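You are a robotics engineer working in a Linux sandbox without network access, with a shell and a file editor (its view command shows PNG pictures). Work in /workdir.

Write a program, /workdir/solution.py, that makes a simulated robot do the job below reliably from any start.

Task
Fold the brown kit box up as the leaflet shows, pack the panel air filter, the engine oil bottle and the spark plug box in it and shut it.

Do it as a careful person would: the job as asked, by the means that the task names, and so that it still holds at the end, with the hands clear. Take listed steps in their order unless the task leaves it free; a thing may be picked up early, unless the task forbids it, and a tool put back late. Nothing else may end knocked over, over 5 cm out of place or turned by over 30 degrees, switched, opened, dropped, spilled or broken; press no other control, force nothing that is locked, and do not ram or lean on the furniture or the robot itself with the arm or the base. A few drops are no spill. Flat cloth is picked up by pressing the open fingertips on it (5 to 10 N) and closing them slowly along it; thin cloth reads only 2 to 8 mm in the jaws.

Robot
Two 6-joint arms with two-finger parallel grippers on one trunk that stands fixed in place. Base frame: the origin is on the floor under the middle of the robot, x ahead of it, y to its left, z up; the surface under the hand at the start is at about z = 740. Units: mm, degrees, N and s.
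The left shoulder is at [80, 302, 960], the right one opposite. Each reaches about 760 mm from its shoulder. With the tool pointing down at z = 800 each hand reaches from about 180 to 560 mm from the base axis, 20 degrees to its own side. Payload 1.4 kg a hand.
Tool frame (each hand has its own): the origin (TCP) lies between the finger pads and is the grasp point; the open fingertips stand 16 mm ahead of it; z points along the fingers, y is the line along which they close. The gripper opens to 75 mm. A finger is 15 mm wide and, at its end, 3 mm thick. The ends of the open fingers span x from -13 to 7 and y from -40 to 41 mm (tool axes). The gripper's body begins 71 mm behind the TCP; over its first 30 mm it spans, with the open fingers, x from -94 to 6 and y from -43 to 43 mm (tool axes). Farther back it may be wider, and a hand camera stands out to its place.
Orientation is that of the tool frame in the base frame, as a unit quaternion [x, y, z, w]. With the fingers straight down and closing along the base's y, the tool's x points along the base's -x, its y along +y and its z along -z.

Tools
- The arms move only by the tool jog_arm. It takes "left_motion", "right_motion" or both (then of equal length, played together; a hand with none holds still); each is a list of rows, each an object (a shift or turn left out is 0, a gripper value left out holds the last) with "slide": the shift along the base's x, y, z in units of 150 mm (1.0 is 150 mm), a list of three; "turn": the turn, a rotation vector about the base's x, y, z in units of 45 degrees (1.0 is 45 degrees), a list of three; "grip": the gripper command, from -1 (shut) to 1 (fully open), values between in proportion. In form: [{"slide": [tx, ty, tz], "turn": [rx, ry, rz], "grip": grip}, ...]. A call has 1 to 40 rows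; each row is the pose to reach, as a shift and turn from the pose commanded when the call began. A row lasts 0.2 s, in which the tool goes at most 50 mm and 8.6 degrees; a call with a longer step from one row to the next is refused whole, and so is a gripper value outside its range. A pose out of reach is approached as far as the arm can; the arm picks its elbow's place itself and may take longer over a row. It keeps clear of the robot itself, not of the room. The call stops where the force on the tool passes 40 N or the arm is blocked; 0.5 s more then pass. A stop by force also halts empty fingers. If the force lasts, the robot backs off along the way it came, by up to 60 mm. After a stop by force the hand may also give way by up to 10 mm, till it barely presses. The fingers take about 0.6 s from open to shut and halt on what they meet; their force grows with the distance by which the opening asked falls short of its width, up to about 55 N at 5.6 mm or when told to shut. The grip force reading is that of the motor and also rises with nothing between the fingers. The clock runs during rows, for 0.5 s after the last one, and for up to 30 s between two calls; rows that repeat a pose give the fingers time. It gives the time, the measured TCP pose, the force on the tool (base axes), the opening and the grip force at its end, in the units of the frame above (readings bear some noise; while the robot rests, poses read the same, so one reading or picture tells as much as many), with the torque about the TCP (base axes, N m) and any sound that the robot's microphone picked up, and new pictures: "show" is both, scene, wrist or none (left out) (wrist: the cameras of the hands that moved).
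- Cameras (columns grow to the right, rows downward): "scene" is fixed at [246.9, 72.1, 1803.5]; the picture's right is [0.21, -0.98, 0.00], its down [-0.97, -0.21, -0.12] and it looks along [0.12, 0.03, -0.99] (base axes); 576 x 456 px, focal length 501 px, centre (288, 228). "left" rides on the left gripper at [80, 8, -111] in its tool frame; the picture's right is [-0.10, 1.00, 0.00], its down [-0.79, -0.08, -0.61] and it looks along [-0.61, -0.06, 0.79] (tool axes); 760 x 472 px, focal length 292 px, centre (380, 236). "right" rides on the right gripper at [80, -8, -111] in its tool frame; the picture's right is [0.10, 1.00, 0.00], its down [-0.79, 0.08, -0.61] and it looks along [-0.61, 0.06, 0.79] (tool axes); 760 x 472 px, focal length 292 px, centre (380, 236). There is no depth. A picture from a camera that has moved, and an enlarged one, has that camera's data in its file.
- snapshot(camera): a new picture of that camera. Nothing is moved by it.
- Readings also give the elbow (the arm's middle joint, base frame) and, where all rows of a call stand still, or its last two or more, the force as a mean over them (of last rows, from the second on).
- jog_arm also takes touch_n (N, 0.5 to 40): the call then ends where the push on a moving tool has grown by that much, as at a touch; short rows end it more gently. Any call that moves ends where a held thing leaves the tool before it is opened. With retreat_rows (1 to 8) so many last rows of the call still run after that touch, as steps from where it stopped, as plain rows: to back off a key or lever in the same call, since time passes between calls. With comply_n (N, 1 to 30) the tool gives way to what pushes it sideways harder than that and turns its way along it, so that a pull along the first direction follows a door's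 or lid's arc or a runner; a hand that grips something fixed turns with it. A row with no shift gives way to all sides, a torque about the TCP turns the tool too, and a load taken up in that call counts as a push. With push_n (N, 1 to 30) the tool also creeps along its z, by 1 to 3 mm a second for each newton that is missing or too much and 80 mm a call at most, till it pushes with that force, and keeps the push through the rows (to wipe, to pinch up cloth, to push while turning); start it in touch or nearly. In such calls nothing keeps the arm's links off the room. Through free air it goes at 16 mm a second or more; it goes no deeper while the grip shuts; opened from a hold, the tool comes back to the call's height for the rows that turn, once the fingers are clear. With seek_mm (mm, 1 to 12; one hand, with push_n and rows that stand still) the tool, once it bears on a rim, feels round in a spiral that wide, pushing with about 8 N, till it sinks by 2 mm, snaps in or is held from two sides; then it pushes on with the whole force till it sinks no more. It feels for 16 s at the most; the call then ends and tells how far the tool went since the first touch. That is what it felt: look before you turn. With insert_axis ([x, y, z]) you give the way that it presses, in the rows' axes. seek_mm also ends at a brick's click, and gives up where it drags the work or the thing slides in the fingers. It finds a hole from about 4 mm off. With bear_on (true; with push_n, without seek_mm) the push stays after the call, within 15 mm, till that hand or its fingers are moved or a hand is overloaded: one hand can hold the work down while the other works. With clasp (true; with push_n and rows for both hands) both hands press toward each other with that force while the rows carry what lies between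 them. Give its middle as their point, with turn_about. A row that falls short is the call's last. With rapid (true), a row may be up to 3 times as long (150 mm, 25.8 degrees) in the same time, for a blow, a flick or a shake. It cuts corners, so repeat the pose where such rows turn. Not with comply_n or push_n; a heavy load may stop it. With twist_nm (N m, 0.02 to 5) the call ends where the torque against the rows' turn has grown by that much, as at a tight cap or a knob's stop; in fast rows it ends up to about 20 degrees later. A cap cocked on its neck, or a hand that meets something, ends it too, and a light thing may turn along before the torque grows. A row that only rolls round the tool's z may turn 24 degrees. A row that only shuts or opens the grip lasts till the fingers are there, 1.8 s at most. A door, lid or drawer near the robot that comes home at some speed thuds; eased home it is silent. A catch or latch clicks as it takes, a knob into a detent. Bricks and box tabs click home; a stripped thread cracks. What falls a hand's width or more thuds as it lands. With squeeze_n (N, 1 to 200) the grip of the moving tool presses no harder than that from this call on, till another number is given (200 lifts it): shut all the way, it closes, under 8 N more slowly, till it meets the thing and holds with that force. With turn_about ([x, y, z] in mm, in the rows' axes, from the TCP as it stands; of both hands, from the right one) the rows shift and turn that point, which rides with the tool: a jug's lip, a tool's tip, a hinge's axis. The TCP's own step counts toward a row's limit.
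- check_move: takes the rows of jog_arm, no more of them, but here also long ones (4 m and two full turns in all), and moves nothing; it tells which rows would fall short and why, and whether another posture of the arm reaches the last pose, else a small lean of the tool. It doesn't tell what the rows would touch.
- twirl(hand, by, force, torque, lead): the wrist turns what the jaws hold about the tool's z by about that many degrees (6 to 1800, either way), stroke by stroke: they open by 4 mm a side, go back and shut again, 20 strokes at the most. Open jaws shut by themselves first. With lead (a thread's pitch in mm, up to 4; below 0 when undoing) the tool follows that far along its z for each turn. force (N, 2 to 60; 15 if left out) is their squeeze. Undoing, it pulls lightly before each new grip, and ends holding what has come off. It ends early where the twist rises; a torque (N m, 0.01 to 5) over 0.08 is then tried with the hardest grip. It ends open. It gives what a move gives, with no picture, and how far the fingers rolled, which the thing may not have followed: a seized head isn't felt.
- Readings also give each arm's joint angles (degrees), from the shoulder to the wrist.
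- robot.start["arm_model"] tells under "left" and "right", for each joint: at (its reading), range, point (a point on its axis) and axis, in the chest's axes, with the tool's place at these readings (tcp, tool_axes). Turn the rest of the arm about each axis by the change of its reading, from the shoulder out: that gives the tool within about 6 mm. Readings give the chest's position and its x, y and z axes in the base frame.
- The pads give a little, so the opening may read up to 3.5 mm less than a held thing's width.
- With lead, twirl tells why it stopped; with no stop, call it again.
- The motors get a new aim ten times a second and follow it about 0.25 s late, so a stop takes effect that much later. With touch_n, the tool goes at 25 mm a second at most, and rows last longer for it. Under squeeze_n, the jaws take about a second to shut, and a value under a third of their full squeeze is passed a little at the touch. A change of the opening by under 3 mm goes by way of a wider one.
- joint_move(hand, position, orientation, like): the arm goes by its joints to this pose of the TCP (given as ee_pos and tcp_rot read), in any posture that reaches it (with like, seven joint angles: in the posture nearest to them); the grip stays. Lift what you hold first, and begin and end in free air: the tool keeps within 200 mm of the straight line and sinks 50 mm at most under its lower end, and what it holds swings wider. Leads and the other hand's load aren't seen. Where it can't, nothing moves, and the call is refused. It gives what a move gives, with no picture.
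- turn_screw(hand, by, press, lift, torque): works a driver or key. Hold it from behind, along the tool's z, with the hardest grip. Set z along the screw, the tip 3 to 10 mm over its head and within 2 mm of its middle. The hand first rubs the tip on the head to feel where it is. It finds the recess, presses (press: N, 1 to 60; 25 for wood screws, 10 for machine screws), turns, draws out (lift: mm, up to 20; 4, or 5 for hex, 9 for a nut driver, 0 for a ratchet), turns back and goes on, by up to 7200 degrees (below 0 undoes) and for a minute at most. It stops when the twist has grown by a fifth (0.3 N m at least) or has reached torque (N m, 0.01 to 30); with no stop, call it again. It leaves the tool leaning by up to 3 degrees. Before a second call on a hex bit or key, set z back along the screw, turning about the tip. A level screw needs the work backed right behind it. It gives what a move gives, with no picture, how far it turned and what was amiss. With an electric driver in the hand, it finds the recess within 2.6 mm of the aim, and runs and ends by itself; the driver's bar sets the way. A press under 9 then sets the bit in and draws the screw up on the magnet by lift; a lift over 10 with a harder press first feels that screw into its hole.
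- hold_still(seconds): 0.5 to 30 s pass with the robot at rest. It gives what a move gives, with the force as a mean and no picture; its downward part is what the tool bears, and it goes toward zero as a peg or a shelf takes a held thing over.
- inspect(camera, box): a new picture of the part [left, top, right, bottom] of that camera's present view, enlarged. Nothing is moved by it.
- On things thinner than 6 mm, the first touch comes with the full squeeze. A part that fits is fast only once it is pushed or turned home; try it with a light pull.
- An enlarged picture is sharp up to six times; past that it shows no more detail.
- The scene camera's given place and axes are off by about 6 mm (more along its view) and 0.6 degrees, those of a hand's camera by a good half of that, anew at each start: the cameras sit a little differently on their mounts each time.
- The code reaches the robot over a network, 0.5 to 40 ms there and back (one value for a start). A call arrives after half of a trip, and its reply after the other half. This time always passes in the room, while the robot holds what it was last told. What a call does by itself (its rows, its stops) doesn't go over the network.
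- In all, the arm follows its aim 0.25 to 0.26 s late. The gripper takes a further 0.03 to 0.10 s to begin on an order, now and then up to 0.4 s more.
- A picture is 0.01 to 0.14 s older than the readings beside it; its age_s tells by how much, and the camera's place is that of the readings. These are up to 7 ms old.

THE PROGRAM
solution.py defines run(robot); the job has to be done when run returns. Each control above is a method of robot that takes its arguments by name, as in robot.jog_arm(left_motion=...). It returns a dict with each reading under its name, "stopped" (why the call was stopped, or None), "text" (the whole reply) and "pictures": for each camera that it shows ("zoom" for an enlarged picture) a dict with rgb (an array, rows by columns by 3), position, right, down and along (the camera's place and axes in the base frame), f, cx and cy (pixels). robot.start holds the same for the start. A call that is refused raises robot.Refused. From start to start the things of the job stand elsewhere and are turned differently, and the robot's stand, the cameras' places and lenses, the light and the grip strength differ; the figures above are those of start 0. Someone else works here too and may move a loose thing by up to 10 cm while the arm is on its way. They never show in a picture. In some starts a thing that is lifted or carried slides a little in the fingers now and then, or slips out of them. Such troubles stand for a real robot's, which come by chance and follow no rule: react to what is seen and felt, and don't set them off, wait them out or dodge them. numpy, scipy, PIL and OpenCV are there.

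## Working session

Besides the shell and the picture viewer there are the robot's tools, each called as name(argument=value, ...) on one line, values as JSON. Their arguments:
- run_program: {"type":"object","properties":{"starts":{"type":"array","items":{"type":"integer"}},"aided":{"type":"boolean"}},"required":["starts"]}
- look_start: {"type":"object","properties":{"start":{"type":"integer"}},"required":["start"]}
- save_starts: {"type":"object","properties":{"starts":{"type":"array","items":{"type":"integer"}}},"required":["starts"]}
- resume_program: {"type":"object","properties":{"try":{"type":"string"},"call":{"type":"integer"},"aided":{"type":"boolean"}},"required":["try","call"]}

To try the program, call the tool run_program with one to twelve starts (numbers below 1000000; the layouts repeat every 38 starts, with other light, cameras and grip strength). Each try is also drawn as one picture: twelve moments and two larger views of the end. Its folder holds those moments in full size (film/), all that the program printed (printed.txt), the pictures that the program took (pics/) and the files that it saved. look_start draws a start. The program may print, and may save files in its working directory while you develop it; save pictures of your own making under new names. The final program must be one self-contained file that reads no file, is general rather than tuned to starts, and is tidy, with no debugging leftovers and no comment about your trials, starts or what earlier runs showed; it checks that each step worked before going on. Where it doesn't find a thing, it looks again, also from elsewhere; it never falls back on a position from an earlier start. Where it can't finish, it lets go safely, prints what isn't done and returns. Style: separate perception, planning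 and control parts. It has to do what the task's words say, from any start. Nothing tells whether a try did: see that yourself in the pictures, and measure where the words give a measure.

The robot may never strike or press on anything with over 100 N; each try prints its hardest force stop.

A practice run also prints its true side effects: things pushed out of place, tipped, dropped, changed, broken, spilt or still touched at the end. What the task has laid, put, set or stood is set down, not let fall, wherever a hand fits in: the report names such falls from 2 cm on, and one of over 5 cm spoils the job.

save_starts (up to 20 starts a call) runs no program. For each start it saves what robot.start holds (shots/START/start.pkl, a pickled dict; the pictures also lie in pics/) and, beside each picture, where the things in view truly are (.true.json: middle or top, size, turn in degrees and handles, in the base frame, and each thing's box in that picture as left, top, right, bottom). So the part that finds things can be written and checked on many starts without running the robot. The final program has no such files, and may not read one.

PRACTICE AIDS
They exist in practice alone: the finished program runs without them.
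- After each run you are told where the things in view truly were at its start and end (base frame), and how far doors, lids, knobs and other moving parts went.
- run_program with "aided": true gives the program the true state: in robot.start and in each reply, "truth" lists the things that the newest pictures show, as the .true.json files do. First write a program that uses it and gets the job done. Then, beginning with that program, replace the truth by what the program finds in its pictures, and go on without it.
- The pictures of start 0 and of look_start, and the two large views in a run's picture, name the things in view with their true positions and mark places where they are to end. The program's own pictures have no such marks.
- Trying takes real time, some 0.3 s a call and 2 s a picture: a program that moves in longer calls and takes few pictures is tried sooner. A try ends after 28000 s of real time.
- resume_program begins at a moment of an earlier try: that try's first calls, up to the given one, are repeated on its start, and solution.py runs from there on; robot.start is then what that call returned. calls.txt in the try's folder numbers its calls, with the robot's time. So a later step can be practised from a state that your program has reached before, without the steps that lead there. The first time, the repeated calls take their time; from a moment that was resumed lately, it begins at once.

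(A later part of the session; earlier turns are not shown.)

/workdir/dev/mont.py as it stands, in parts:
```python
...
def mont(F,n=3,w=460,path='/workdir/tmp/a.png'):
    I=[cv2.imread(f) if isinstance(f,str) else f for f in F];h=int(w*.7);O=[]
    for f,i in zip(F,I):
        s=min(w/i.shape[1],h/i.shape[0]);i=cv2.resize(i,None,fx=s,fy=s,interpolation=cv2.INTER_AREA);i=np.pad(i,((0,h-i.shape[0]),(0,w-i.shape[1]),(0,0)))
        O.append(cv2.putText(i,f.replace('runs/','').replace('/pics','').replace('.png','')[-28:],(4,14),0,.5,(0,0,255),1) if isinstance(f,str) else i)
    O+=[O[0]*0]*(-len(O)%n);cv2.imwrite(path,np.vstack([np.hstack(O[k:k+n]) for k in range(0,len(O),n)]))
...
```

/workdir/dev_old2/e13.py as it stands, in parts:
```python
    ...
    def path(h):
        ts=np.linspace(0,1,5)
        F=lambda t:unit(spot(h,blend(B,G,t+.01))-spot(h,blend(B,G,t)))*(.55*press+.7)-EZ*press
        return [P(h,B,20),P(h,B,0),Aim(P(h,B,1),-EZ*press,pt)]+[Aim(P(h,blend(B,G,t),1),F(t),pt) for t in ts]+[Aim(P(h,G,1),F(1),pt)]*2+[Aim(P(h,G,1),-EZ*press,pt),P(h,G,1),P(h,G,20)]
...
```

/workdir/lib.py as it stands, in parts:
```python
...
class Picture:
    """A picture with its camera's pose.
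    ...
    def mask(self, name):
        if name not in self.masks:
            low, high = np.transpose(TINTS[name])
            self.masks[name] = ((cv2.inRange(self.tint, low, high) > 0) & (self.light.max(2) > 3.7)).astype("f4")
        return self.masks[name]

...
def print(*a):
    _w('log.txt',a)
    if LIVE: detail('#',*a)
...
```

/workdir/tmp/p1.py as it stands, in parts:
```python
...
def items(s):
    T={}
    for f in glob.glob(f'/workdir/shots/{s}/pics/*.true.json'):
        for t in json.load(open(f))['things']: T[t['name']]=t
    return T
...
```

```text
truly, at the start (base frame, mm): brown kit box middle [327.0, -94.0, 741.0], turned -92.0 degrees; panel air filter middle [264.0, 256.0, 750.0], turned 151.0 degrees; brown kit box inside top [331.0, -94.0, 743.0], turned -92.0 degrees; engine oil bottle middle [401.0, -337.0, 752.0], turned -144.0 degrees; spark plug box middle [424.0, 191.0, 752.0], turned -59.0 degrees; brown kit box right outer wall middle [323.0, -216.0, 741.0], turned to -0.0 degrees (shut 90.0, open 0.0); brown kit box left inner wall middle [333.0, 93.0, 741.0], turned to 0.0 degrees (shut 90.0, open 0.0); brown kit box right back ear middle [410.0, -213.0, 741.0], turned to 0.0 degrees (shut 90.0, open 0.0); brown kit box right wall top middle [322.0, -249.0, 741.0], turned to 0.0 degrees (shut 90.0, open 0.0); brown kit box back wall middle [415.0, -97.0, 741.0], turned to -0.0 degrees (shut 90.0, open 0.0); brown kit box left wall top middle [332.0, 61.0, 741.0], turned to 0.0 degrees (shut 90.0, open 0.0); brown kit box right inner wall middle [321.0, -281.0, 741.0], turned to 0.0 degrees (shut 90.0, open 0.0); brown kit box right front ear middle [236.0, -207.0, 741.0], turned to -0.0 degrees (shut 90.0, open 0.0); brown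 kit box left outer wall middle [331.0, 28.0, 741.0], turned to -0.0 degrees (shut 90.0, open 0.0); brown kit box front wall middle [239.0, -91.0, 741.0], turned to 0.0 degrees (shut 90.0, open 0.0); brown kit box left back ear middle [417.0, 19.0, 741.0], turned to 0.0 degrees (shut 90.0, open 0.0)
truly, at the end (base frame, mm): spark plug box middle [422.0, -10.0, 755.0], turned 0.0 degrees; brown kit box right front ear middle [386.0, -99.0, 771.0], turned to 89.5 degrees (shut 90.0, open 0.0); brown kit box right wall top middle [421.0, -99.0, 799.0], turned to 92.7 degrees (shut 90.0, open 0.0); brown kit box left wall top middle [419.0, 82.0, 799.0], turned to 93.4 degrees (shut 90.0, open 0.0); brown kit box right outer wall middle [421.0, -102.0, 771.0], turned to 89.5 degrees (shut 90.0, open 0.0); brown kit box right inner wall middle [421.0, -95.0, 771.0], turned to 86.6 degrees (shut 90.0, open 0.0); brown kit box left outer wall middle [419.0, 85.0, 771.0], turned to 89.5 degrees (shut 90.0, open 0.0); brown kit box right lid wing middle [425.0, -91.0, 776.0], turned to 88.9 degrees (shut 90.0, open 0.0); brown kit box left inner wall middle [419.0, 78.0, 771.0], turned to 85.9 degrees (shut 90.0, open 0.0); brown kit box left lid wing middle [423.0, 74.0, 776.0], turned to 88.9 degrees (shut 90.0, open 0.0)
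truly, parts that move: brown kit box right outer wall turns from 90 (shut) to 0 (open) degrees: -0 at the start, -0 to 90.7 on the way, 89.5 at the end; brown kit box left inner wall turns from 90 (shut) to 0 (open) degrees: 0 at the start, 0 to 111.8 on the way, 85.9 at the end; brown kit box right back ear turns from 90 (shut) to 0 (open) degrees: 0 at the start, -9.3 to 171.5 on the way, 89.5 at the end; brown kit box right wall top turns from 90 (shut) to 0 (open) degrees: 0 at the start, 0 to 96.1 on the way, 92.7 at the end; brown kit box back wall turns from 90 (shut) to 0 (open) degrees: -0 at the start, -0 to 140.2 on the way, 87 at the end; brown kit box left wall top turns from 90 (shut) to 0 (open) degrees: 0 at the start, 0 to 94.7 on the way, 93.4 at the end; brown kit box right inner wall turns from 90 (shut) to 0 (open) degrees: 0 at the start, 0 to 110.2 on the way, 86.6 at the end; brown kit box right front ear turns from 90 (shut) to 0 (open) degrees: -0 at the start, -17.3 to 172 on the way, 89.5 at the end

start 50632: the program ran to its end; ended at 718 s after 533 calls; force stops 2, the hardest at 46 N; side effects: none; picture: runs/140_start50632/film.png
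truly, at the start (base frame, mm): brown kit box middle [349.0, -46.0, 741.0], turned -108.0 degrees; panel air filter middle [292.0, 293.0, 750.0], turned 81.0 degrees; brown kit box inside top [353.0, -47.0, 743.0], turned -108.0 degrees; engine oil bottle middle [431.0, -340.0, 752.0], turned 133.0 degrees; spark plug box middle [573.0, 160.0, 752.0], turned 71.0 degrees; brown kit box right outer wall middle [311.0, -162.0, 741.0], turned to -0.0 degrees (shut 90.0, open 0.0); brown kit box right back ear middle [395.0, -183.0, 741.0], turned to 0.0 degrees (shut 90.0, open 0.0); brown kit box right wall top middle [300.0, -193.0, 741.0], turned to 0.0 degrees (shut 90.0, open 0.0); brown kit box right inner wall middle [290.0, -223.0, 741.0], turned to 0.0 degrees (shut 90.0, open 0.0); brown kit box right front ear middle [230.0, -129.0, 741.0], turned to -0.0 degrees (shut 90.0, open 0.0); brown kit box right lid wing middle [483.0, -199.0, 741.0], turned to 0.0 degrees (shut 90.0, open 0.0); brown kit box back wall middle [433.0, -73.0, 741.0], turned to -0.0 degrees (shut 90.0, open 0.0); brown kit box front wall middle [265.0, -18.0, 741.0], turned to 0.0 degrees (shut 90.0, open 0.0); brown kit box lid middle [514.0, -100.0, 741.0], turned to -0.0 degrees (shut 90.0, open 0.0); brown kit box left front ear middle [303.0, 92.0, 741.0], turned to -0.0 degrees (shut 90.0, open 0.0); brown kit box left inner wall middle [407.0, 132.0, 741.0], turned to 0.0 degrees (shut 90.0, open 0.0)
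truly, at the end (base frame, mm): spark plug box middle [426.0, 1.0, 755.0], turned 2.0 degrees; brown kit box left wall top middle [420.0, 92.0, 800.0], turned to 86.3 degrees (shut 90.0, open 0.0); brown kit box right front ear middle [391.0, -90.0, 771.0], turned to 89.5 degrees (shut 90.0, open 0.0); brown kit box right wall top middle [427.0, -89.0, 799.0], turned to 93.0 degrees (shut 90.0, open 0.0); brown kit box left outer wall middle [420.0, 95.0, 771.0], turned to 89.5 degrees (shut 90.0, open 0.0); brown kit box left inner wall middle [420.0, 88.0, 771.0], turned to 92.9 degrees (shut 90.0, open 0.0); brown kit box right outer wall middle [427.0, -92.0, 771.0], turned to 89.5 degrees (shut 90.0, open 0.0); brown kit box right inner wall middle [427.0, -85.0, 771.0], turned to 86.3 degrees (shut 90.0, open 0.0); brown kit box right lid wing middle [430.0, -81.0, 776.0], turned to 88.9 degrees (shut 90.0, open 0.0)
truly, parts that move: brown kit box right outer wall turns from 90 (shut) to 0 (open) degrees: -0 at the start, -0 to 90.7 on the way, 89.5 at the end; brown kit box right back ear turns from 90 (shut) to 0 (open) degrees: 0 at the start, -7.4 to 171.2 on the way, 89.5 at the end; brown kit box right wall top turns from 90 (shut) to 0 (open) degrees: 0 at the start, 0 to 94.6 on the way, 93 at the end; brown kit box right inner wall turns from 90 (shut) to 0 (open) degrees: 0 at the start, 0 to 110.8 on the way, 86.3 at the end; brown kit box right front ear turns from 90 (shut) to 0 (open) degrees: -0 at the start, -12.6 to 172 on the way, 89.5 at the end; brown kit box right lid wing turns from 90 (shut) to 0 (open) degrees: 0 at the start, -0.4 to 95.9 on the way, 88.9 at the end; brown kit box back wall turns from 90 (shut) to 0 (open) degrees: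 -0 at the start, -0 to 139 on the way, 88.1 at the end; brown kit box front wall turns from 90 (shut) to 0 (open) degrees: 0 at the start, 0 to 140.8 on the way, 84.7 at the end

start 50788: the program ran to its end; ended at 717 s after 508 calls; force stops 2, the hardest at 48 N; side effects: none; picture: runs/140_start50788/film.png
truly, at the start (base frame, mm): brown kit box middle [395.0, 50.0, 741.0], turned -103.0 degrees; panel air filter middle [624.0, 298.0, 750.0], turned 89.0 degrees; brown kit box inside top [399.0, 49.0, 743.0], turned -103.0 degrees; engine oil bottle middle [614.0, -149.0, 752.0], turned -11.0 degrees; spark plug box middle [498.0, 354.0, 752.0], turned 75.0 degrees; brown kit box right front ear middle [284.0, -43.0, 741.0], turned to -0.0 degrees (shut 90.0, open 0.0); brown kit box right outer wall middle [367.0, -69.0, 741.0], turned to -0.0 degrees (shut 90.0, open 0.0); brown kit box right wall top middle [360.0, -100.0, 741.0], turned to 0.0 degrees (shut 90.0, open 0.0); brown kit box front wall middle [310.0, 70.0, 741.0], turned to 0.0 degrees (shut 90.0, open 0.0); brown kit box right inner wall middle [353.0, -131.0, 741.0], turned to 0.0 degrees (shut 90.0, open 0.0); brown kit box right back ear middle [453.0, -82.0, 741.0], turned to 0.0 degrees (shut 90.0, open 0.0); brown kit box back wall middle [481.0, 30.0, 741.0], turned to -0.0 degrees (shut 90.0, open 0.0); brown kit box left front ear middle [337.0, 183.0, 741.0], turned to -0.0 degrees (shut 90.0, open 0.0); brown kit box left outer wall middle [423.0, 170.0, 741.0], turned to -0.0 degrees (shut 90.0, open 0.0); brown kit box right lid wing middle [543.0, -90.0, 741.0], turned to 0.0 degrees (shut 90.0, open 0.0); brown kit box left wall top middle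 [431.0, 201.0, 741.0], turned to 0.0 degrees (shut 90.0, open 0.0)
truly, at the end (base frame, mm): spark plug box middle [420.0, -1.0, 755.0], turned 2.0 degrees; brown kit box left wall top middle [415.0, 91.0, 800.0], turned to 88.4 degrees (shut 90.0, open 0.0); brown kit box right front ear middle [386.0, -90.0, 772.0], turned to 89.5 degrees (shut 90.0, open 0.0); brown kit box right wall top middle [421.0, -89.0, 799.0], turned to 92.2 degrees (shut 90.0, open 0.0); brown kit box left outer wall middle [415.0, 95.0, 771.0], turned to 89.5 degrees (shut 90.0, open 0.0); brown kit box left inner wall middle [415.0, 87.0, 771.0], turned to 90.9 degrees (shut 90.0, open 0.0); brown kit box right outer wall middle [421.0, -93.0, 771.0], turned to 89.5 degrees (shut 90.0, open 0.0); brown kit box left lid wing middle [419.0, 83.0, 776.0], turned to 88.9 degrees (shut 90.0, open 0.0); brown kit box right inner wall middle [421.0, -85.0, 771.0], turned to 87.1 degrees (shut 90.0, open 0.0); brown kit box right lid wing middle [424.0, -81.0, 776.0], turned to 88.8 degrees (shut 90.0, open 0.0)
truly, parts that move: brown kit box right front ear turns from 90 (shut) to 0 (open) degrees: -0 at the start, -13.3 to 172 on the way, 89.5 at the end; brown kit box right outer wall turns from 90 (shut) to 0 (open) degrees: -0 at the start, -0 to 90.7 on the way, 89.5 at the end; brown kit box right wall top turns from 90 (shut) to 0 (open) degrees: 0 at the start, 0 to 93.7 on the way, 92.2 at the end; brown kit box front wall turns from 90 (shut) to 0 (open) degrees: 0 at the start, 0 to 141.1 on the way, 84.6 at the end; brown kit box right inner wall turns from 90 (shut) to 0 (open) degrees: 0 at the start, 0 to 111.3 on the way, 87.1 at the end; brown kit box right back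 ear turns from 90 (shut) to 0 (open) degrees: 0 at the start, -6.6 to 170.5 on the way, 89.5 at the end; brown kit box back wall turns from 90 (shut) to 0 (open) degrees: -0 at the start, -0 to 138.7 on the way, 87.9 at the end; brown kit box left front ear turns from 90 (shut) to 0 (open) degrees: -0 at the start, -13.3 to 172 on the way, 89.5 at the end

start 50983: the program ran to its end; ended at 728 s after 518 calls; force stops 1, the hardest at 40 N; side effects: none; picture: runs/140_start50983/film.png
truly, at the start (base frame, mm): brown kit box middle [418.0, -51.0, 741.0], turned -137.0 degrees; panel air filter middle [671.0, 37.0, 750.0], turned 94.0 degrees; brown kit box inside top [421.0, -54.0, 743.0], turned -137.0 degrees; engine oil bottle middle [327.0, -282.0, 752.0], turned -142.0 degrees; spark plug box middle [518.0, 201.0, 752.0], turned -127.0 degrees; brown kit box right back ear middle [393.0, -194.0, 741.0], turned to 0.0 degrees (shut 90.0, open 0.0); brown kit box right wall top middle [306.0, -158.0, 741.0], turned to 0.0 degrees (shut 90.0, open 0.0); brown kit box right outer wall middle [329.0, -135.0, 741.0], turned to -0.0 degrees (shut 90.0, open 0.0); brown kit box right inner wall middle [282.0, -180.0, 741.0], turned to 0.0 degrees (shut 90.0, open 0.0); brown kit box front wall middle [358.0, 12.0, 741.0], turned to 0.0 degrees (shut 90.0, open 0.0); brown kit box right lid wing middle [464.0, -250.0, 741.0], turned to 0.0 degrees (shut 90.0, open 0.0); brown kit box left front ear middle [442.0, 92.0, 741.0], turned to -0.0 degrees (shut 90.0, open 0.0); brown kit box right front ear middle [274.0, -68.0, 741.0], turned to -0.0 degrees (shut 90.0, open 0.0); brown kit box back wall middle [479.0, -115.0, 741.0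], turned to -0.0 degrees (shut 90.0, open 0.0); brown kit box lid middle [538.0, -178.0, 741.0], turned to -0.0 degrees (shut 90.0, open 0.0); brown kit box left outer wall middle [507.0, 33.0, 741.0], turned to -0.0 degrees (shut 90.0, open 0.0)
truly, at the end (base frame, mm): spark plug box middle [434.0, 0.0, 755.0], turned -178.0 degrees; brown kit box left wall top middle [431.0, 92.0, 799.0], turned to 93.7 degrees (shut 90.0, open 0.0); brown kit box right front ear middle [401.0, -89.0, 771.0], turned to 89.5 degrees (shut 90.0, open 0.0); brown kit box right wall top middle [436.0, -88.0, 799.0], turned to 92.7 degrees (shut 90.0, open 0.0); brown kit box left outer wall middle [431.0, 95.0, 771.0], turned to 89.5 degrees (shut 90.0, open 0.0); brown kit box right outer wall middle [436.0, -92.0, 771.0], turned to 89.5 degrees (shut 90.0, open 0.0); brown kit box left inner wall middle [431.0, 88.0, 771.0], turned to 85.6 degrees (shut 90.0, open 0.0); brown kit box left lid wing middle [435.0, 84.0, 776.0], turned to 88.9 degrees (shut 90.0, open 0.0); brown kit box right inner wall middle [436.0, -85.0, 771.0], turned to 86.6 degrees (shut 90.0, open 0.0); brown kit box right lid wing middle [440.0, -81.0, 776.0], turned to 88.9 degrees (shut 90.0, open 0.0); box leaflet middle [645.0, -404.0, 873.0], turned -136.0 degrees
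truly, parts that move: brown kit box right back ear turns from 90 (shut) to 0 (open) degrees: 0 at the start, -7.8 to 170.8 on the way, 89.5 at the end; brown kit box right wall top turns from 90 (shut) to 0 (open) degrees: 0 at the start, 0 to 97.8 on the way, 92.7 at the end; brown kit box right outer wall turns from 90 (shut) to 0 (open) degrees: -0 at the start, -0 to 90.7 on the way, 89.5 at the end; brown kit box right inner wall turns from 90 (shut) to 0 (open) degrees: 0 at the start, 0 to 109.8 on the way, 86.6 at the end; brown kit box front wall turns from 90 (shut) to 0 (open) degrees: 0 at the start, 0 to 142.5 on the way, 84.9 at the end; brown kit box right lid wing turns from 90 (shut) to 0 (open) degrees: 0 at the start, -0.7 to 96.5 on the way, 88.9 at the end; brown kit box left front ear turns from 90 (shut) to 0 (open) degrees: -0 at the start, -17.3 to 172 on the way, 89.5 at the end; brown kit box right front ear turns from 90 (shut) to 0 (open) degrees: -0 at the start, -17.3 to 172 on the way, 89.5 at the end

start 51100: the program ran to its end; ended at 183 s after 205 calls; force stops 0; side effects: none; picture: runs/140_start51100/film.png
truly, at the start (base frame, mm): brown kit box middle [467.0, 11.0, 741.0], turned 131.0 degrees; panel air filter middle [673.0, 252.0, 750.0], turned -147.0 degrees; brown kit box inside top [464.0, 9.0, 743.0], turned 131.0 degrees; engine oil bottle middle [499.0, -359.0, 752.0], turned 148.0 degrees; spark plug box middle [403.0, 401.0, 752.0], turned -110.0 degrees; brown kit box lid middle [336.0, -104.0, 741.0], turned to -0.0 degrees (shut 90.0, open 0.0); brown kit box right inner wall middle [344.0, 152.0, 741.0], turned to 0.0 degrees (shut 90.0, open 0.0); brown kit box right wall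 top middle [365.0, 128.0, 741.0], turned to 0.0 degrees (shut 90.0, open 0.0); brown kit box tuck flap middle [274.0, -158.0, 741.0], turned to -0.0 degrees (shut 90.0, open 0.0); brown kit box right lid wing middle [267.0, -27.0, 741.0], turned to 0.0 degrees (shut 90.0, open 0.0); brown kit box right outer wall middle [386.0, 104.0, 741.0], turned to -0.0 degrees (shut 90.0, open 0.0); brown kit box back wall middle [401.0, -47.0, 741.0], turned to -0.0 degrees (shut 90.0, open 0.0); brown kit box right front ear middle [456.0, 156.0, 741.0], turned to -0.0 degrees (shut 90.0, open 0.0); brown kit box left lid wing middle [403.0, -182.0, 741.0], turned to 0.0 degrees (shut 90.0, open 0.0); brown kit box right back ear middle [325.0, 41.0, 741.0], turned to 0.0 degrees (shut 90.0, open 0.0); brown kit box left back ear middle [479.0, -133.0, 741.0], turned to 0.0 degrees (shut 90.0, open 0.0)
truly, at the end (base frame, mm): brown kit box middle [467.0, 11.0, 741.0], turned 131.0 degrees; panel air filter middle [673.0, 252.0, 750.0], turned -147.0 degrees; brown kit box inside top [464.0, 9.0, 743.0], turned 131.0 degrees; engine oil bottle middle [499.0, -359.0, 752.0], turned 148.0 degrees; spark plug box middle [403.0, 401.0, 752.0], turned -110.0 degrees; brown kit box tuck flap middle [274.0, -158.0, 741.0], turned to -0.0 degrees (shut 90.0, open 0.0); brown kit box right inner wall middle [344.0, 152.0, 741.0], turned to 0.0 degrees (shut 90.0, open 0.0); brown kit box left lid wing middle [403.0, -182.0, 741.0], turned to 0.0 degrees (shut 90.0, open 0.0); brown kit box right wall top middle [365.0, 128.0, 741.0], turned to 0.0 degrees (shut 90.0, open 0.0); brown kit box lid middle [336.0, -104.0, 741.0], turned to -0.0 degrees (shut 90.0, open 0.0); brown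 kit box right outer wall middle [386.0, 104.0, 741.0], turned to -0.0 degrees (shut 90.0, open 0.0); brown kit box right front ear middle [456.0, 156.0, 741.0], turned to -0.0 degrees (shut 90.0, open 0.0); brown kit box right back ear middle [325.0, 41.0, 741.0], turned to 0.0 degrees (shut 90.0, open 0.0); brown kit box left back ear middle [479.0, -133.0, 741.0], turned to 0.0 degrees (shut 90.0, open 0.0); brown kit box right lid wing middle [267.0, -27.0, 741.0], turned to 0.0 degrees (shut 90.0, open 0.0)
truly, parts that move: brown kit box lid turns from 90 (shut) to 0 (open) degrees: -0 at the start, -0 to -0 on the way, -0 at the end; brown kit box right inner wall turns from 90 (shut) to 0 (open) degrees: 0 at the start, 0 to 0 on the way, 0 at the end; brown kit box right wall top turns from 90 (shut) to 0 (open) degrees: 0 at the start, 0 to 0 on the way, 0 at the end; brown kit box tuck flap turns from 90 (shut) to 0 (open) degrees: -0 at the start, -0 to -0 on the way, -0 at the end; brown kit box right lid wing turns from 90 (shut) to 0 (open) degrees: 0 at the start, 0 to 0 on the way, 0 at the end; brown kit box right outer wall turns from 90 (shut) to 0 (open) degrees: -0 at the start, -0 to -0 on the way, -0 at the end; brown kit box back wall turns from 90 (shut) to 0 (open) degrees: -0 at the start, -0 to -0 on the way, -0 at the end; brown kit box right front ear turns from 90 (shut) to 0 (open) degrees: -0 at the start, -0 to -0 on the way, -0 at the end

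start 51256: the program ran to its end; ended at 729 s after 522 calls; force stops 2, the hardest at 43 N; side effects: none; picture: runs/140_start51256/film.png
truly, at the start (base frame, mm): brown kit box middle [388.0, -102.0, 741.0], turned 112.0 degrees; panel air filter middle [473.0, 212.0, 750.0], turned -146.0 degrees; brown kit box inside top [384.0, -104.0, 743.0], turned 112.0 degrees; engine oil bottle middle [374.0, -400.0, 752.0], turned -132.0 degrees; spark plug box middle [316.0, 186.0, 752.0], turned 89.0 degrees; brown kit box right inner wall middle [318.0, 71.0, 741.0], turned to 0.0 degrees (shut 90.0, open 0.0); brown kit box right wall top middle [330.0, 42.0, 741.0], turned to 0.0 degrees (shut 90.0, open 0.0); brown kit box right outer wall middle [342.0, 12.0, 741.0], turned to -0.0 degrees (shut 90.0, open 0.0); brown kit box back wall middle [306.0, -135.0, 741.0], turned to -0.0 degrees (shut 90.0, open 0.0); brown kit box right front ear middle [424.0, 38.0, 741.0], turned to -0.0 degrees (shut 90.0, open 0.0); brown kit box lid middle [226.0, -167.0, 741.0], turned to -0.0 degrees (shut 90.0, open 0.0); brown kit box right back ear middle [264.0, -27.0, 741.0], turned to 0.0 degrees (shut 90.0, open 0.0); brown kit box left back ear middle [351.0, -242.0, 741.0], turned to 0.0 degrees (shut 90.0, open 0.0); brown kit box right lid wing middle [186.0, -72.0, 741.0], turned to 0.0 degrees (shut 90.0, open 0.0); brown kit box left lid wing middle [263.0, -264.0, 741.0], turned to 0.0 degrees (shut 90.0, open 0.0); brown kit box left outer wall middle [433.0, -216.0, 741.0], turned to -0.0 degrees (shut 90.0, open 0.0)
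truly, at the end (base frame, mm): spark plug box middle [427.0, -5.0, 755.0], turned -179.0 degrees; brown kit box right wall top middle [427.0, -95.0, 799.0], turned to 92.7 degrees (shut 90.0, open 0.0); brown kit box right front ear middle [392.0, -95.0, 771.0], turned to 89.5 degrees (shut 90.0, open 0.0); brown kit box left wall top middle [424.0, 86.0, 799.0], turned to 93.6 degrees (shut 90.0, open 0.0); brown kit box right outer wall middle [427.0, -98.0, 771.0], turned to 89.5 degrees (shut 90.0, open 0.0); brown kit box right lid wing middle [429.0, -87.0, 776.0], turned to 88.9 degrees (shut 90.0, open 0.0); brown kit box left outer wall middle [423.0, 89.0, 771.0], turned to 89.5 degrees (shut 90.0, open 0.0); brown kit box left inner wall middle [424.0, 82.0, 771.0], turned to 85.7 degrees (shut 90.0, open 0.0)
truly, parts that move: brown kit box right inner wall turns from 90 (shut) to 0 (open) degrees: 0 at the start, 0 to 111.4 on the way, 86.6 at the end; brown kit box right wall top turns from 90 (shut) to 0 (open) degrees: 0 at the start, 0 to 98.6 on the way, 92.7 at the end; brown kit box right outer wall turns from 90 (shut) to 0 (open) degrees: -0 at the start, -0 to 90.7 on the way, 89.5 at the end; brown kit box back wall turns from 90 (shut) to 0 (open) degrees: -0 at the start, -0 to 140.5 on the way, 88.8 at the end; brown kit box right front ear turns from 90 (shut) to 0 (open) degrees: -0 at the start, -19.7 to 172 on the way, 89.5 at the end; brown kit box lid turns from 90 (shut) to 0 (open) degrees: -0 at the start, -26.9 to 93.6 on the way, 93.5 at the end; brown kit box right back ear turns from 90 (shut) to 0 (open) degrees: 0 at the start, -9.7 to 172 on the way, 89.5 at the end; brown kit box left back ear turns from 90 (shut) to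 0 (open) degrees: 0 at the start, -9.7 to 169.2 on the way, 89.5 at the end

start 51295: the program ran to its end; ended at 659 s after 462 calls; force stops 1, the hardest at 40 N; side effects: none; picture: runs/140_start51295/film.png
truly, at the start (base frame, mm): brown kit box middle [459.0, -99.0, 741.0], turned 49.0 degrees; panel air filter middle [490.0, 309.0, 750.0], turned 64.0 degrees; brown kit box inside top [456.0, -96.0, 743.0], turned 49.0 degrees; engine oil bottle middle [573.0, -353.0, 752.0], turned 87.0 degrees; spark plug box middle [631.0, 279.0, 752.0], turned 126.0 degrees; brown kit box tuck flap middle [266.0, 71.0, 741.0], turned to -0.0 degrees (shut 90.0, open 0.0); brown kit box right lid wing middle [395.0, 95.0, 741.0], turned to 0.0 degrees (shut 90.0, open 0.0); brown kit box lid middle [328.0, 17.0, 741.0], turned to -0.0 degrees (shut 90.0, open 0.0); brown kit box right back ear middle [470.0, 46.0, 741.0], turned to 0.0 degrees (shut 90.0, open 0.0); brown kit box back wall middle [393.0, -40.0, 741.0], turned to -0.0 degrees (shut 90.0, open 0.0); brown kit box left lid wing middle [259.0, -60.0, 741.0], turned to 0.0 degrees (shut 90.0, open 0.0); brown kit box left inner wall middle [335.0, -239.0, 741.0], turned to 0.0 degrees (shut 90.0, open 0.0); brown kit box left back ear middle [317.0, -128.0, 741.0], turned to 0.0 degrees (shut 90.0, open 0.0); brown kit box left wall top middle [356.0, -215.0, 741.0], turned to 0.0 degrees (shut 90.0, open 0.0); brown kit box right outer wall middle [540.0, -7.0, 741.0], turned to -0.0 degrees (shut 90.0, open 0.0); brown kit box right wall top middle [561.0, 18.0, 741.0], turned to 0.0 degrees (shut 90.0, open 0.0)
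truly, at the end (base frame, mm): brown kit box middle [429.0, 1.0, 741.0], turned -88.0 degrees; spark plug box middle [428.0, 1.0, 755.0], turned -178.0 degrees; brown kit box left wall top middle [426.0, 91.0, 800.0], turned to 87.6 degrees (shut 90.0, open 0.0); brown kit box right front ear middle [396.0, -90.0, 772.0], turned to 89.5 degrees (shut 90.0, open 0.0); brown kit box right wall top middle [432.0, -89.0, 799.0], turned to 92.9 degrees (shut 90.0, open 0.0); brown kit box left outer wall middle [426.0, 95.0, 771.0], turned to 89.5 degrees (shut 90.0, open 0.0); brown kit box left inner wall middle [426.0, 88.0, 771.0], turned to 91.7 degrees (shut 90.0, open 0.0); brown kit box left lid wing middle [429.0, 84.0, 776.0], turned to 88.9 degrees (shut 90.0, open 0.0); brown kit box right outer wall middle [432.0, -92.0, 771.0], turned to 89.5 degrees (shut 90.0, open 0.0); brown kit box right inner wall middle [431.0, -85.0, 771.0], turned to 86.4 degrees (shut 90.0, open 0.0); brown kit box right lid wing middle [435.0, -81.0, 776.0], turned to 88.9 degrees (shut 90.0, open 0.0); brown kit box left back ear middle [460.0, 92.0, 770.0], turned to 89.5 degrees (shut 90.0, open 0.0)
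truly, parts that move: brown kit box tuck flap turns from 90 (shut) to 0 (open) degrees: -0 at the start, -1.2 to 105.6 on the way, 84.7 at the end; brown kit box right lid wing turns from 90 (shut) to 0 (open) degrees: 0 at the start, -0.1 to 92.2 on the way, 88.9 at the end; brown kit box lid turns from 90 (shut) to 0 (open) degrees: -0 at the start, -26.9 to 94.4 on the way, 94.3 at the end; brown kit box right back ear turns from 90 (shut) to 0 (open) degrees: 0 at the start, -7.1 to 172 on the way, 89.5 at the end; brown kit box back wall turns from 90 (shut) to 0 (open) degrees: -0 at the start, -0.1 to 138.9 on the way, 88 at the end; brown kit box left lid wing turns from 90 (shut) to 0 (open) degrees: 0 at the start, -0.2 to 92.4 on the way, 88.9 at the end; brown kit box left inner wall turns from 90 (shut) to 0 (open) degrees: 0 at the start, 0 to 111.2 on the way, 91.7 at the end; brown kit box left back ear turns from 90 (shut) to 0 (open) degrees: 0 at the start, -3.6 to 170.2 on the way, 89.5 at the end

start 51334: the program ran to its end; ended at 694 s after 501 calls; force stops 1, the hardest at 40 N; side effects: none; picture: runs/140_start51334/film.png
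truly, at the start (base frame, mm): brown kit box middle [484.0, 0.0, 741.0], turned 66.0 degrees; panel air filter middle [627.0, 360.0, 750.0], turned 10.0 degrees; brown kit box inside top [480.0, 1.0, 743.0], turned 66.0 degrees; engine oil bottle middle [409.0, -356.0, 752.0], turned -169.0 degrees; spark plug box middle [487.0, 278.0, 752.0], turned -60.0 degrees; brown kit box left lid wing middle [282.0, -24.0, 741.0], turned to 0.0 degrees (shut 90.0, open 0.0); brown kit box left back ear middle [358.0, -72.0, 741.0], turned to 0.0 degrees (shut 90.0, open 0.0); brown kit box left inner wall middle [409.0, -171.0, 741.0], turned to 0.0 degrees (shut 90.0, open 0.0); brown kit box left wall top middle [422.0, -142.0, 741.0], turned to 0.0 degrees (shut 90.0, open 0.0); brown kit box left outer wall middle [435.0, -113.0, 741.0], turned to -0.0 degrees (shut 90.0, open 0.0); brown kit box lid middle [324.0, 70.0, 741.0], turned to -0.0 degrees (shut 90.0, open 0.0); brown kit box back wall middle [403.0, 35.0, 741.0], turned to -0.0 degrees (shut 90.0, open 0.0); brown kit box tuck flap middle [249.0, 103.0, 741.0], turned to -0.0 degrees (shut 90.0, open 0.0); brown kit box left front ear middle [517.0, -142.0, 741.0], turned to -0.0 degrees (shut 90.0, open 0.0); brown kit box right lid wing middle [365.0, 165.0, 741.0], turned to 0.0 degrees (shut 90.0, open 0.0); brown kit box right back ear middle [451.0, 141.0, 741.0], turned to 0.0 degrees (shut 90.0, open 0.0)
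truly, at the end (base frame, mm): spark plug box middle [428.0, 4.0, 755.0], turned 1.0 degrees; brown kit box right wall top middle [429.0, -86.0, 799.0], turned to 92.5 degrees (shut 90.0, open 0.0); brown kit box left wall top middle [426.0, 95.0, 799.0], turned to 92.9 degrees (shut 90.0, open 0.0); brown kit box right front ear middle [394.0, -86.0, 771.0], turned to 89.5 degrees (shut 90.0, open 0.0); brown kit box right outer wall middle [429.0, -89.0, 771.0], turned to 89.5 degrees (shut 90.0, open 0.0); brown kit box left outer wall middle [426.0, 98.0, 771.0], turned to 89.5 degrees (shut 90.0, open 0.0); brown kit box right inner wall middle [429.0, -82.0, 771.0], turned to 86.8 degrees (shut 90.0, open 0.0); brown kit box left inner wall middle [426.0, 91.0, 771.0], turned to 86.4 degrees (shut 90.0, open 0.0); brown kit box right lid wing middle [432.0, -78.0, 776.0], turned to 88.9 degrees (shut 90.0, open 0.0); brown kit box left lid wing middle [430.0, 87.0, 776.0], turned to 88.9 degrees (shut 90.0, open 0.0)
truly, parts that move: brown kit box left lid wing turns from 90 (shut) to 0 (open) degrees: 0 at the start, -0.3 to 91 on the way, 88.9 at the end; brown kit box left back ear turns from 90 (shut) to 0 (open) degrees: 0 at the start, -2.9 to 169.2 on the way, 89.5 at the end; brown kit box left inner wall turns from 90 (shut) to 0 (open) degrees: 0 at the start, 0 to 111.2 on the way, 86.4 at the end; brown kit box left wall top turns from 90 (shut) to 0 (open) degrees: 0 at the start, -0.1 to 94.2 on the way, 92.9 at the end; brown kit box left outer wall turns from 90 (shut) to 0 (open) degrees: -0 at the start, -0.1 to 90.7 on the way, 89.5 at the end; brown kit box lid turns from 90 (shut) to 0 (open) degrees: -0 at the start, -27.2 to 95 on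 the way, 94.9 at the end; brown kit box back wall turns from 90 (shut) to 0 (open) degrees: -0 at the start, -0 to 138.8 on the way, 87.4 at the end; brown kit box tuck flap turns from 90 (shut) to 0 (open) degrees: -0 at the start, -1.1 to 105.4 on the way, 84 at the end

start 51451: the program ran to its end; ended at 736 s after 536 calls; force stops 2, the hardest at 46 N; side effects: none; picture: runs/140_start51451/film.png
truly, at the start (base frame, mm): brown kit box middle [426.0, -120.0, 741.0], turned -72.0 degrees; panel air filter middle [604.0, 187.0, 750.0], turned 66.0 degrees; brown kit box inside top [429.0, -119.0, 743.0], turned -72.0 degrees; engine oil bottle middle [424.0, -390.0, 752.0], turned 33.0 degrees; spark plug box middle [412.0, 183.0, 752.0], turned -122.0 degrees; brown kit box right front ear middle [380.0, -257.0, 741.0], turned to -0.0 degrees (shut 90.0, open 0.0); brown kit box front wall middle [342.0, -148.0, 741.0], turned to 0.0 degrees (shut 90.0, open 0.0); brown kit box right outer wall middle [464.0, -236.0, 741.0], turned to -0.0 degrees (shut 90.0, open 0.0); brown kit box right wall top middle [475.0, -267.0, 741.0], turned to 0.0 degrees (shut 90.0, open 0.0); brown kit box right inner wall middle [485.0, -297.0, 741.0], turned to 0.0 degrees (shut 90.0, open 0.0); brown kit box left front ear middle [307.0, -37.0, 741.0], turned to -0.0 degrees (shut 90.0, open 0.0); brown kit box right back ear middle [545.0, -203.0, 741.0], turned to 0.0 degrees (shut 90.0, open 0.0); brown kit box back wall middle [509.0, -92.0, 741.0], turned to -0.0 degrees (shut 90.0, open 0.0); brown kit box left outer wall middle [387.0, -4.0, 741.0], turned to -0.0 degrees (shut 90.0, open 0.0); brown kit box left wall top middle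 [377.0, 27.0, 741.0], turned to 0.0 degrees (shut 90.0, open 0.0); brown kit box left back ear middle [471.0, 17.0, 741.0], turned to 0.0 degrees (shut 90.0, open 0.0)
truly, at the end (base frame, mm): spark plug box middle [427.0, 6.0, 755.0], turned -179.0 degrees; brown kit box left wall top middle [420.0, 95.0, 800.0], turned to 87.4 degrees (shut 90.0, open 0.0); brown kit box right front ear middle [391.0, -87.0, 771.0], turned to 89.5 degrees (shut 90.0, open 0.0); brown kit box right wall top middle [426.0, -86.0, 799.0], turned to 93.3 degrees (shut 90.0, open 0.0); brown kit box left outer wall middle [420.0, 98.0, 771.0], turned to 89.5 degrees (shut 90.0, open 0.0); brown kit box right outer wall middle [426.0, -89.0, 771.0], turned to 89.5 degrees (shut 90.0, open 0.0); brown kit box left inner wall middle [420.0, 91.0, 771.0], turned to 92.0 degrees (shut 90.0, open 0.0); brown kit box right lid wing middle [429.0, -78.0, 776.0], turned to 88.9 degrees (shut 90.0, open 0.0)
truly, parts that move: brown kit box right front ear turns from 90 (shut) to 0 (open) degrees: -0 at the start, -11.1 to 172 on the way, 89.5 at the end; brown kit box front wall turns from 90 (shut) to 0 (open) degrees: 0 at the start, 0 to 140.1 on the way, 84.8 at the end; brown kit box right outer wall turns from 90 (shut) to 0 (open) degrees: -0 at the start, -0 to 90.7 on the way, 89.5 at the end; brown kit box right wall top turns from 90 (shut) to 0 (open) degrees: 0 at the start, 0 to 96.1 on the way, 93.3 at the end; brown kit box right inner wall turns from 90 (shut) to 0 (open) degrees: 0 at the start, 0 to 111.1 on the way, 86 at the end; brown kit box left front ear turns from 90 (shut) to 0 (open) degrees: -0 at the start, -11.1 to 172 on the way, 89.5 at the end; brown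 kit box right back ear turns from 90 (shut) to 0 (open) degrees: 0 at the start, -8.7 to 172 on the way, 89.5 at the end; brown kit box back wall turns from 90 (shut) to 0 (open) degrees: -0 at the start, -0 to 139.6 on the way, 88.5 at the end
```

```bash
cd /workdir && ./sm 140
```

```text
50164: lid=95 tuck=84 Lw=89 Rw=89  cl=4 rolls=2 tk=1  pack the panel air filter: the panel air filter has moved;OK;
50203: lid=94 tuck=85 Lw=89 Rw=89  cl=4 rolls=2 tk=1  pack the panel air filter: the left hand missed the panel air filter;OK;
50359: lid=94 tuck=86 Lw=89 Rw=89  cl=4 rolls=2 tk=1  pack the engine oil bottle: stopped in row 3 (right hand): the held thing left the tool; the commanded p;OK;
50476: lid=95 tuck=84 Lw=89 Rw=89  cl=4 rolls=2 tk=1  slide the blank between the hands: stopped in row 3 (right hand): the force on the tool passed its limit;OK;
50632: lid=94 tuck=85 Lw=89 Rw=89  cl=4 rolls=2 tk=1 OK;
50788: lid=94 tuck=85 Lw=89 Rw=89  cl=4 rolls=2 tk=1 OK;
50983: lid=95 tuck=84 Lw=89 Rw=89  cl=4 rolls=2 tk=1 OK;
51100:  cl=0 rolls=0 tk=0 Stopped: the cameras don't show the blank well enough. Not done: folding the box, packing the panel air f;
51256: lid=94 tuck=86 Lw=89 Rw=89  cl=4 rolls=2 tk=1 OK;
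51295: lid=94 tuck=85 Lw=89 Rw=89  cl=4 rolls=2 tk=1 OK;
51334: lid=95 tuck=84 Lw=89 Rw=89  cl=4 rolls=2 tk=1 OK;
51451: lid=94 tuck=85 Lw=89 Rw=89  cl=4 rolls=2 tk=1  move the spark plug box aside: the spark plug box has moved;OK;
```

```bash
cd /workdir && cat runs/140_start51100/log.txt | cut -c1-200; grep -v "SW\|^[0-9]* calibrate_arm\|^[0-9]* rest" runs/140_start51100/detail.txt | head -30 | cut -c1-150; ls runs/140_start51100/pics | grep png | head -30 | tr '\n' ' '; sed -n '/^def edge_samples/,/^def fit_part/p' src/d_see.py
```

```text
Stopped: the cameras don't show the blank well enough. Not done: folding the box, packing the panel air filter, packing the engine oil bottle, packing the spark plug box, shutting the lid.
end call 204 clock 183 real 346
# Stopped: the cameras don't show the blank well enough. Not done: folding the box, packing the panel air filter, packing the engine oil bottle, packi
# end call 204 clock 183 real 346
000_left.png 000_right.png 000_scene.png 006_scene.png 007_zoom.png 010_left.png 014_left.png 017_left.png 021_left.png 024_left.png 028_left.png 031_left.png 035_left.png 038_right.png 042_right.png 045_right.png 049_right.png 052_right.png 056_right.png 059_right.png 063_right.png 064_scene.png 065_zoom.png 068_left.png 072_left.png 075_left.png 079_left.png 082_left.png 086_left.png 089_left.png def edge_samples(polygon, step):
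    """Evenly spaced points on a polygon's edges, with the outward normals."""
    points, normals = [], []
    for a, b in zip(polygon, np.roll(polygon, -1, 0)):
        count = int(np.linalg.norm(b - a) / step + 0.25)
        points += [a + (k + 0.5) / count * (b - a) for k in range(count)]
        normals += [unit((b - a)[::-1] * [1, -1])] * count
    return np.array(points), np.array(normals)


def search_blank(picture, yaws):
    """The rough pose of the flat blank: its outline is matched with the table as seen from above."""
    seen = 1.3 * picture.from_above("card") - 0.7 * picture.from_above("table") - 0.3
    half, found = int(320 / CELL), []
    for yaw in yaws:
        shape = np.zeros((2 * half + 1, 2 * half + 1), "f4")
        cv2.fillPoly(shape, [np.int32(16 * (OUTLINE @ rot(EZ, yaw)[:2, :2].T / CELL + half))], 1, shift=4)
        template = 2 * shape - cv2.dilate(shape, np.ones((11, 11), "u1"))
        _, score, _, (column, row) = cv2.minMaxLoc(cv2.matchTemplate(seen, template, cv2.TM_CCORR))
        found.append((score, *GRID[row + half, column + half], yaw))
    return planar(*max(found)[1:], TABLE + CARD / 2)


def match_outline(picture, blank, reach):
    """Points of the blank's cut edge, the pixels within reach where card meets table, and weighted normals."""
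    points, normals = edge_samples(OUTLINE, 6)
    points, normals = apply(blank, at_height(points, CARD / 2)), at_height(normals) @ blank[:3, :3].T
    pixels = picture.project(points)
    across = unit(picture.project(points + np.cross(EZ, normals)) - pixels)[:, ::-1] * [-1, 1]
    steps = np.arange(-reach - 5, reach + 5.1, 0.5)
    lines = pixels[:, None] + steps[:, None] * across[:, None]
    drop = -np.gradient(np.exp(sample(picture.light, lines)[..., 0]), axis=1)
    card, table = (sample(picture.mask(name), lines) > 0.7 for name in ("card", "table"))
    score = drop * (np.roll(card, 6, 1) & np.roll(table, -9, 1) & (abs(steps) <= reach)) / (1 + (steps / reach) ** 2)
    rows, best = np.arange(len(points)), score.argmax(1).clip(1, len(steps) - 2)
    before, peak, after = (drop[rows, best + k] for k in (-1, 0, 1))
    offsets = steps[best] + 0.5 * np.clip((before - after) / (2 * (before - 2 * peak + after) - 1e-6), -1, 1)
    eye = picture.camera[:3, 3] - points
    cut_face = ((eye * normals).sum(1) / eye[:, 2]).clip(0, 3) * CARD * picture.scale(points)
    good = score[rows, best] > 2
    return points[good], (pixels + offsets[:, None] * across)[good], (across / (1 + cut_face[:, None]))[good]


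def fit_blank(picture, blank, reaches):
    """Refines the blank's place on the table; None where too little of its edge is seen."""
    for reach in reaches:
        points, pixels, normals = match_outline(picture, blank, reach)
        if len(points) < 60:
            return None
        points = apply(inv(blank), points)
        fit = least_squares(lambda x: ((picture.project(apply(blank @ planar(*x), points)) - pixels) * normals).sum(1),
                            np.zeros(3), loss="cauchy", f_scale=reach / 6)
        blank = blank @ planar(*fit.x)
    return blank


def fit_camera(picture, blank, reaches, spread=(100, 100, 100, 20, 20, 20)):
    """The pose of the camera that sees the blank as the picture shows it; None where the outline doesn't fit."""
    guess, x = picture.camera, np.zeros(6)

    def misfit(x):
        picture.camera = guess @ small_pose(x)
        return np.r_[((picture.project(points) - pixels) * normals).sum(1), x / spread * reach / 8]

    for reach in reaches:
        points, pixels, normals = match_outline(picture, blank, reach)
        if len(points) < 50:
            return None
        x = least_squares(misfit, x, loss="cauchy", f_scale=reach / 8, x_scale=spread).x
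    return picture.camera if np.median(abs(misfit(x))) < 0.6 else None


def fit_part(picture, pixels, size, rounding):
```

```bash
cd /workdir && cat > tmp/masks.py <<'E'
import sys,json; sys.path.insert(0,'/workdir')
from lib import *
from builtins import print
d=sys.argv[1]; tiles=[]
for n in sys.argv[2:]:
    rgb=cv2.imread(f'runs/{d}/pics/{n}.png')[...,::-1]
    p=Picture(dict(rgb=rgb,f=1,cx=0,cy=0),np.eye(4))
    m=np.dstack([p.mask('card'),p.mask('table'),p.mask('shaded card')])*255
    tiles.append(np.vstack([cv2.resize(x.astype('u1'),(400,250),interpolation=cv2.INTER_AREA) for x in (rgb,m)]))
cv2.imwrite('tmp/mont.png',np.hstack(tiles)[...,::-1])
E
python3 tmp/masks.py 140_start51100 007_zoom 010_left 038_right
```

```text
(no output)
```

View /workdir/tmp/mont.png

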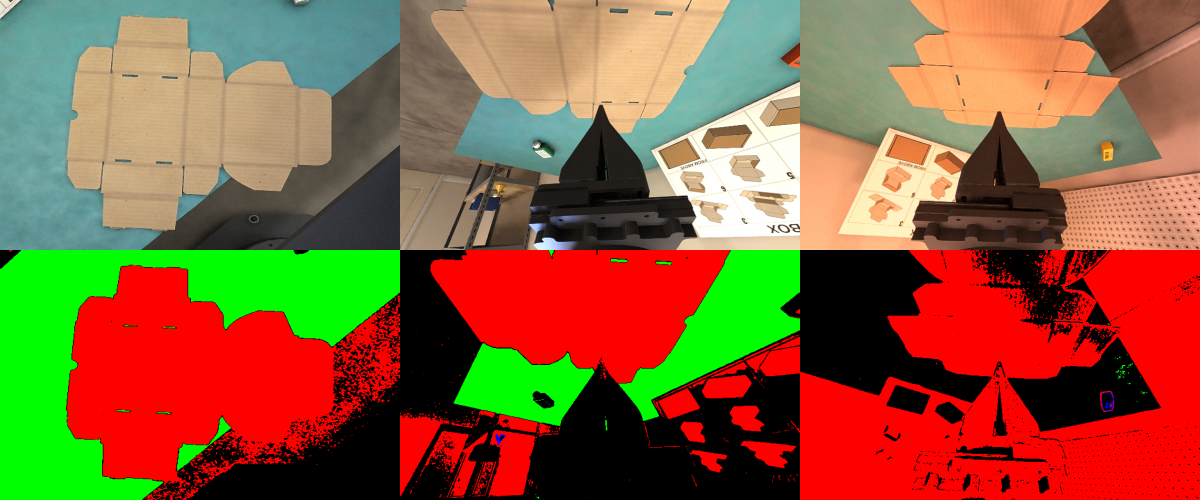

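```bash
cd /workdir && ls shots | wc -l; cat > tmp/cast.py <<'E'
import glob,cv2,numpy as np,re
def chroma_of(f):
    rgb=cv2.imread(f)[...,::-1]
    light=np.log(cv2.GaussianBlur(rgb.astype("f4"),(0,0),0.7)+4)
    return light,light[...,::2]-light[...,1:2]
def old(light,c):
    teal=(c[...,0]<-0.15)&(abs(c[...,1])<0.3)&(light[...,1]>4.2)&~(light>np.log(252)).any(2)
    return np.median(c[teal],axis=0) if teal.mean()>0.02 else np.float32([-0.42,-0.03]), teal.mean()
def new(light,c):
    light,c=light[::3,::3],c[::3,::3]
    p=c[(light[...,1]>4.2)&(light.max(2)<np.log(252))&(abs(c[...,1]+0.05)<0.35)]
    for limit in (-0.15,0,0.15):
        teal=p[:,0]<limit
        if teal.sum()>0.02*c[...,0].size: break
    else: return np.float32([-0.42,-0.03]),0
    for _ in range(3):
        colour=np.median(p[teal],axis=0)
        teal=(abs(p-colour)<0.22).all(1)
    return colour,teal.sum()/c[...,0].size
if __name__=='__main__':
    files={}
    for f in glob.glob('shots/*/pics/*.png')+glob.glob('runs/*/pics/000_*.png'):
        m=re.search(r'(?:shots/|start)(\d+).*_(\w+)\.png',f)
        if m: files.setdefault((int(m[1]),m[2]),f)
    R=[]
    for k,f in files.items():
        l,c=chroma_of(f); a,sa=old(l,c); b,sb=new(l,c); R.append((k,a,sa,b,sb))
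    B=np.array([r[3] for r in R]); print(len(R),'pcts',np.percentile(B,[0,1,5,50,95,99,100],axis=0).round(2).T, 'slope',np.polyfit(B[:,0],B[:,1],1))
    for r in sorted(R,key=lambda r:-r[3][0])[:6]+sorted(R,key=lambda r:r[3][0])[:3]+sorted(R,key=lambda r:-r[3][1])[:3]+sorted(R,key=lambda r:-abs(r[1]-r[3]).max())[:8]: print(r[0],r[1].round(2),round(r[2],2),r[3].round(2),round(r[4],2))
E
python3 tmp/cast.py
```

```text
200
873 pcts [[-0.63 -0.53 -0.49 -0.43 -0.36 -0.32 -0.1 ]
 [-0.21 -0.13 -0.11 -0.03  0.04  0.06  0.12]] slope [-0.58646755 -0.27871958]
(51100, 'right') [-0.42 -0.03] 0.01 [-0.1  -0.21] 0.34
(30035, 'left') [-0.23 -0.09] 0.21 [-0.23 -0.09] 0.22
(5264, 'left') [-0.28 -0.13] 0.19 [-0.28 -0.13] 0.19
(11868, 'left') [-0.28 -0.12] 0.34 [-0.28 -0.12] 0.35
(30124, 'left') [-0.31 -0.02] 0.24 [-0.31 -0.02] 0.24
(30044, 'left') [-0.31 -0.1 ] 0.36 [-0.31 -0.1 ] 0.36
(5345, 'scene') [-0.61  0.07] 0.39 [-0.63  0.07] 0.28
(13, 'scene') [-0.6   0.03] 0.52 [-0.62  0.03] 0.35
(67, 'scene') [-0.59  0.01] 0.38 [-0.59  0.01] 0.36
(12570, 'right') [-0.49  0.11] 0.42 [-0.49  0.12] 0.41
(30082, 'left') [-0.49  0.08] 0.26 [-0.49  0.08] 0.26
(30066, 'left') [-0.47  0.08] 0.23 [-0.47  0.08] 0.23
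(51100, 'right') [-0.42 -0.03] 0.01 [-0.1  -0.21] 0.34
(13, 'scene') [-0.6   0.03] 0.52 [-0.62  0.03] 0.35
(5345, 'scene') [-0.61  0.07] 0.39 [-0.63  0.07] 0.28
(50476, 'scene') [-0.5   0.06] 0.16 [-0.5   0.06] 0.15
(30049, 'scene') [-0.51  0.01] 0.3 [-0.52  0.01] 0.28
(30007, 'scene') [-0.48 -0.01] 0.2 [-0.48 -0.01] 0.19
(50983, 'scene') [-0.51  0.  ] 0.16 [-0.51  0.  ] 0.15
(51256, 'scene') [-0.4 -0.1] 0.27 [-0.4 -0.1] 0.26
```

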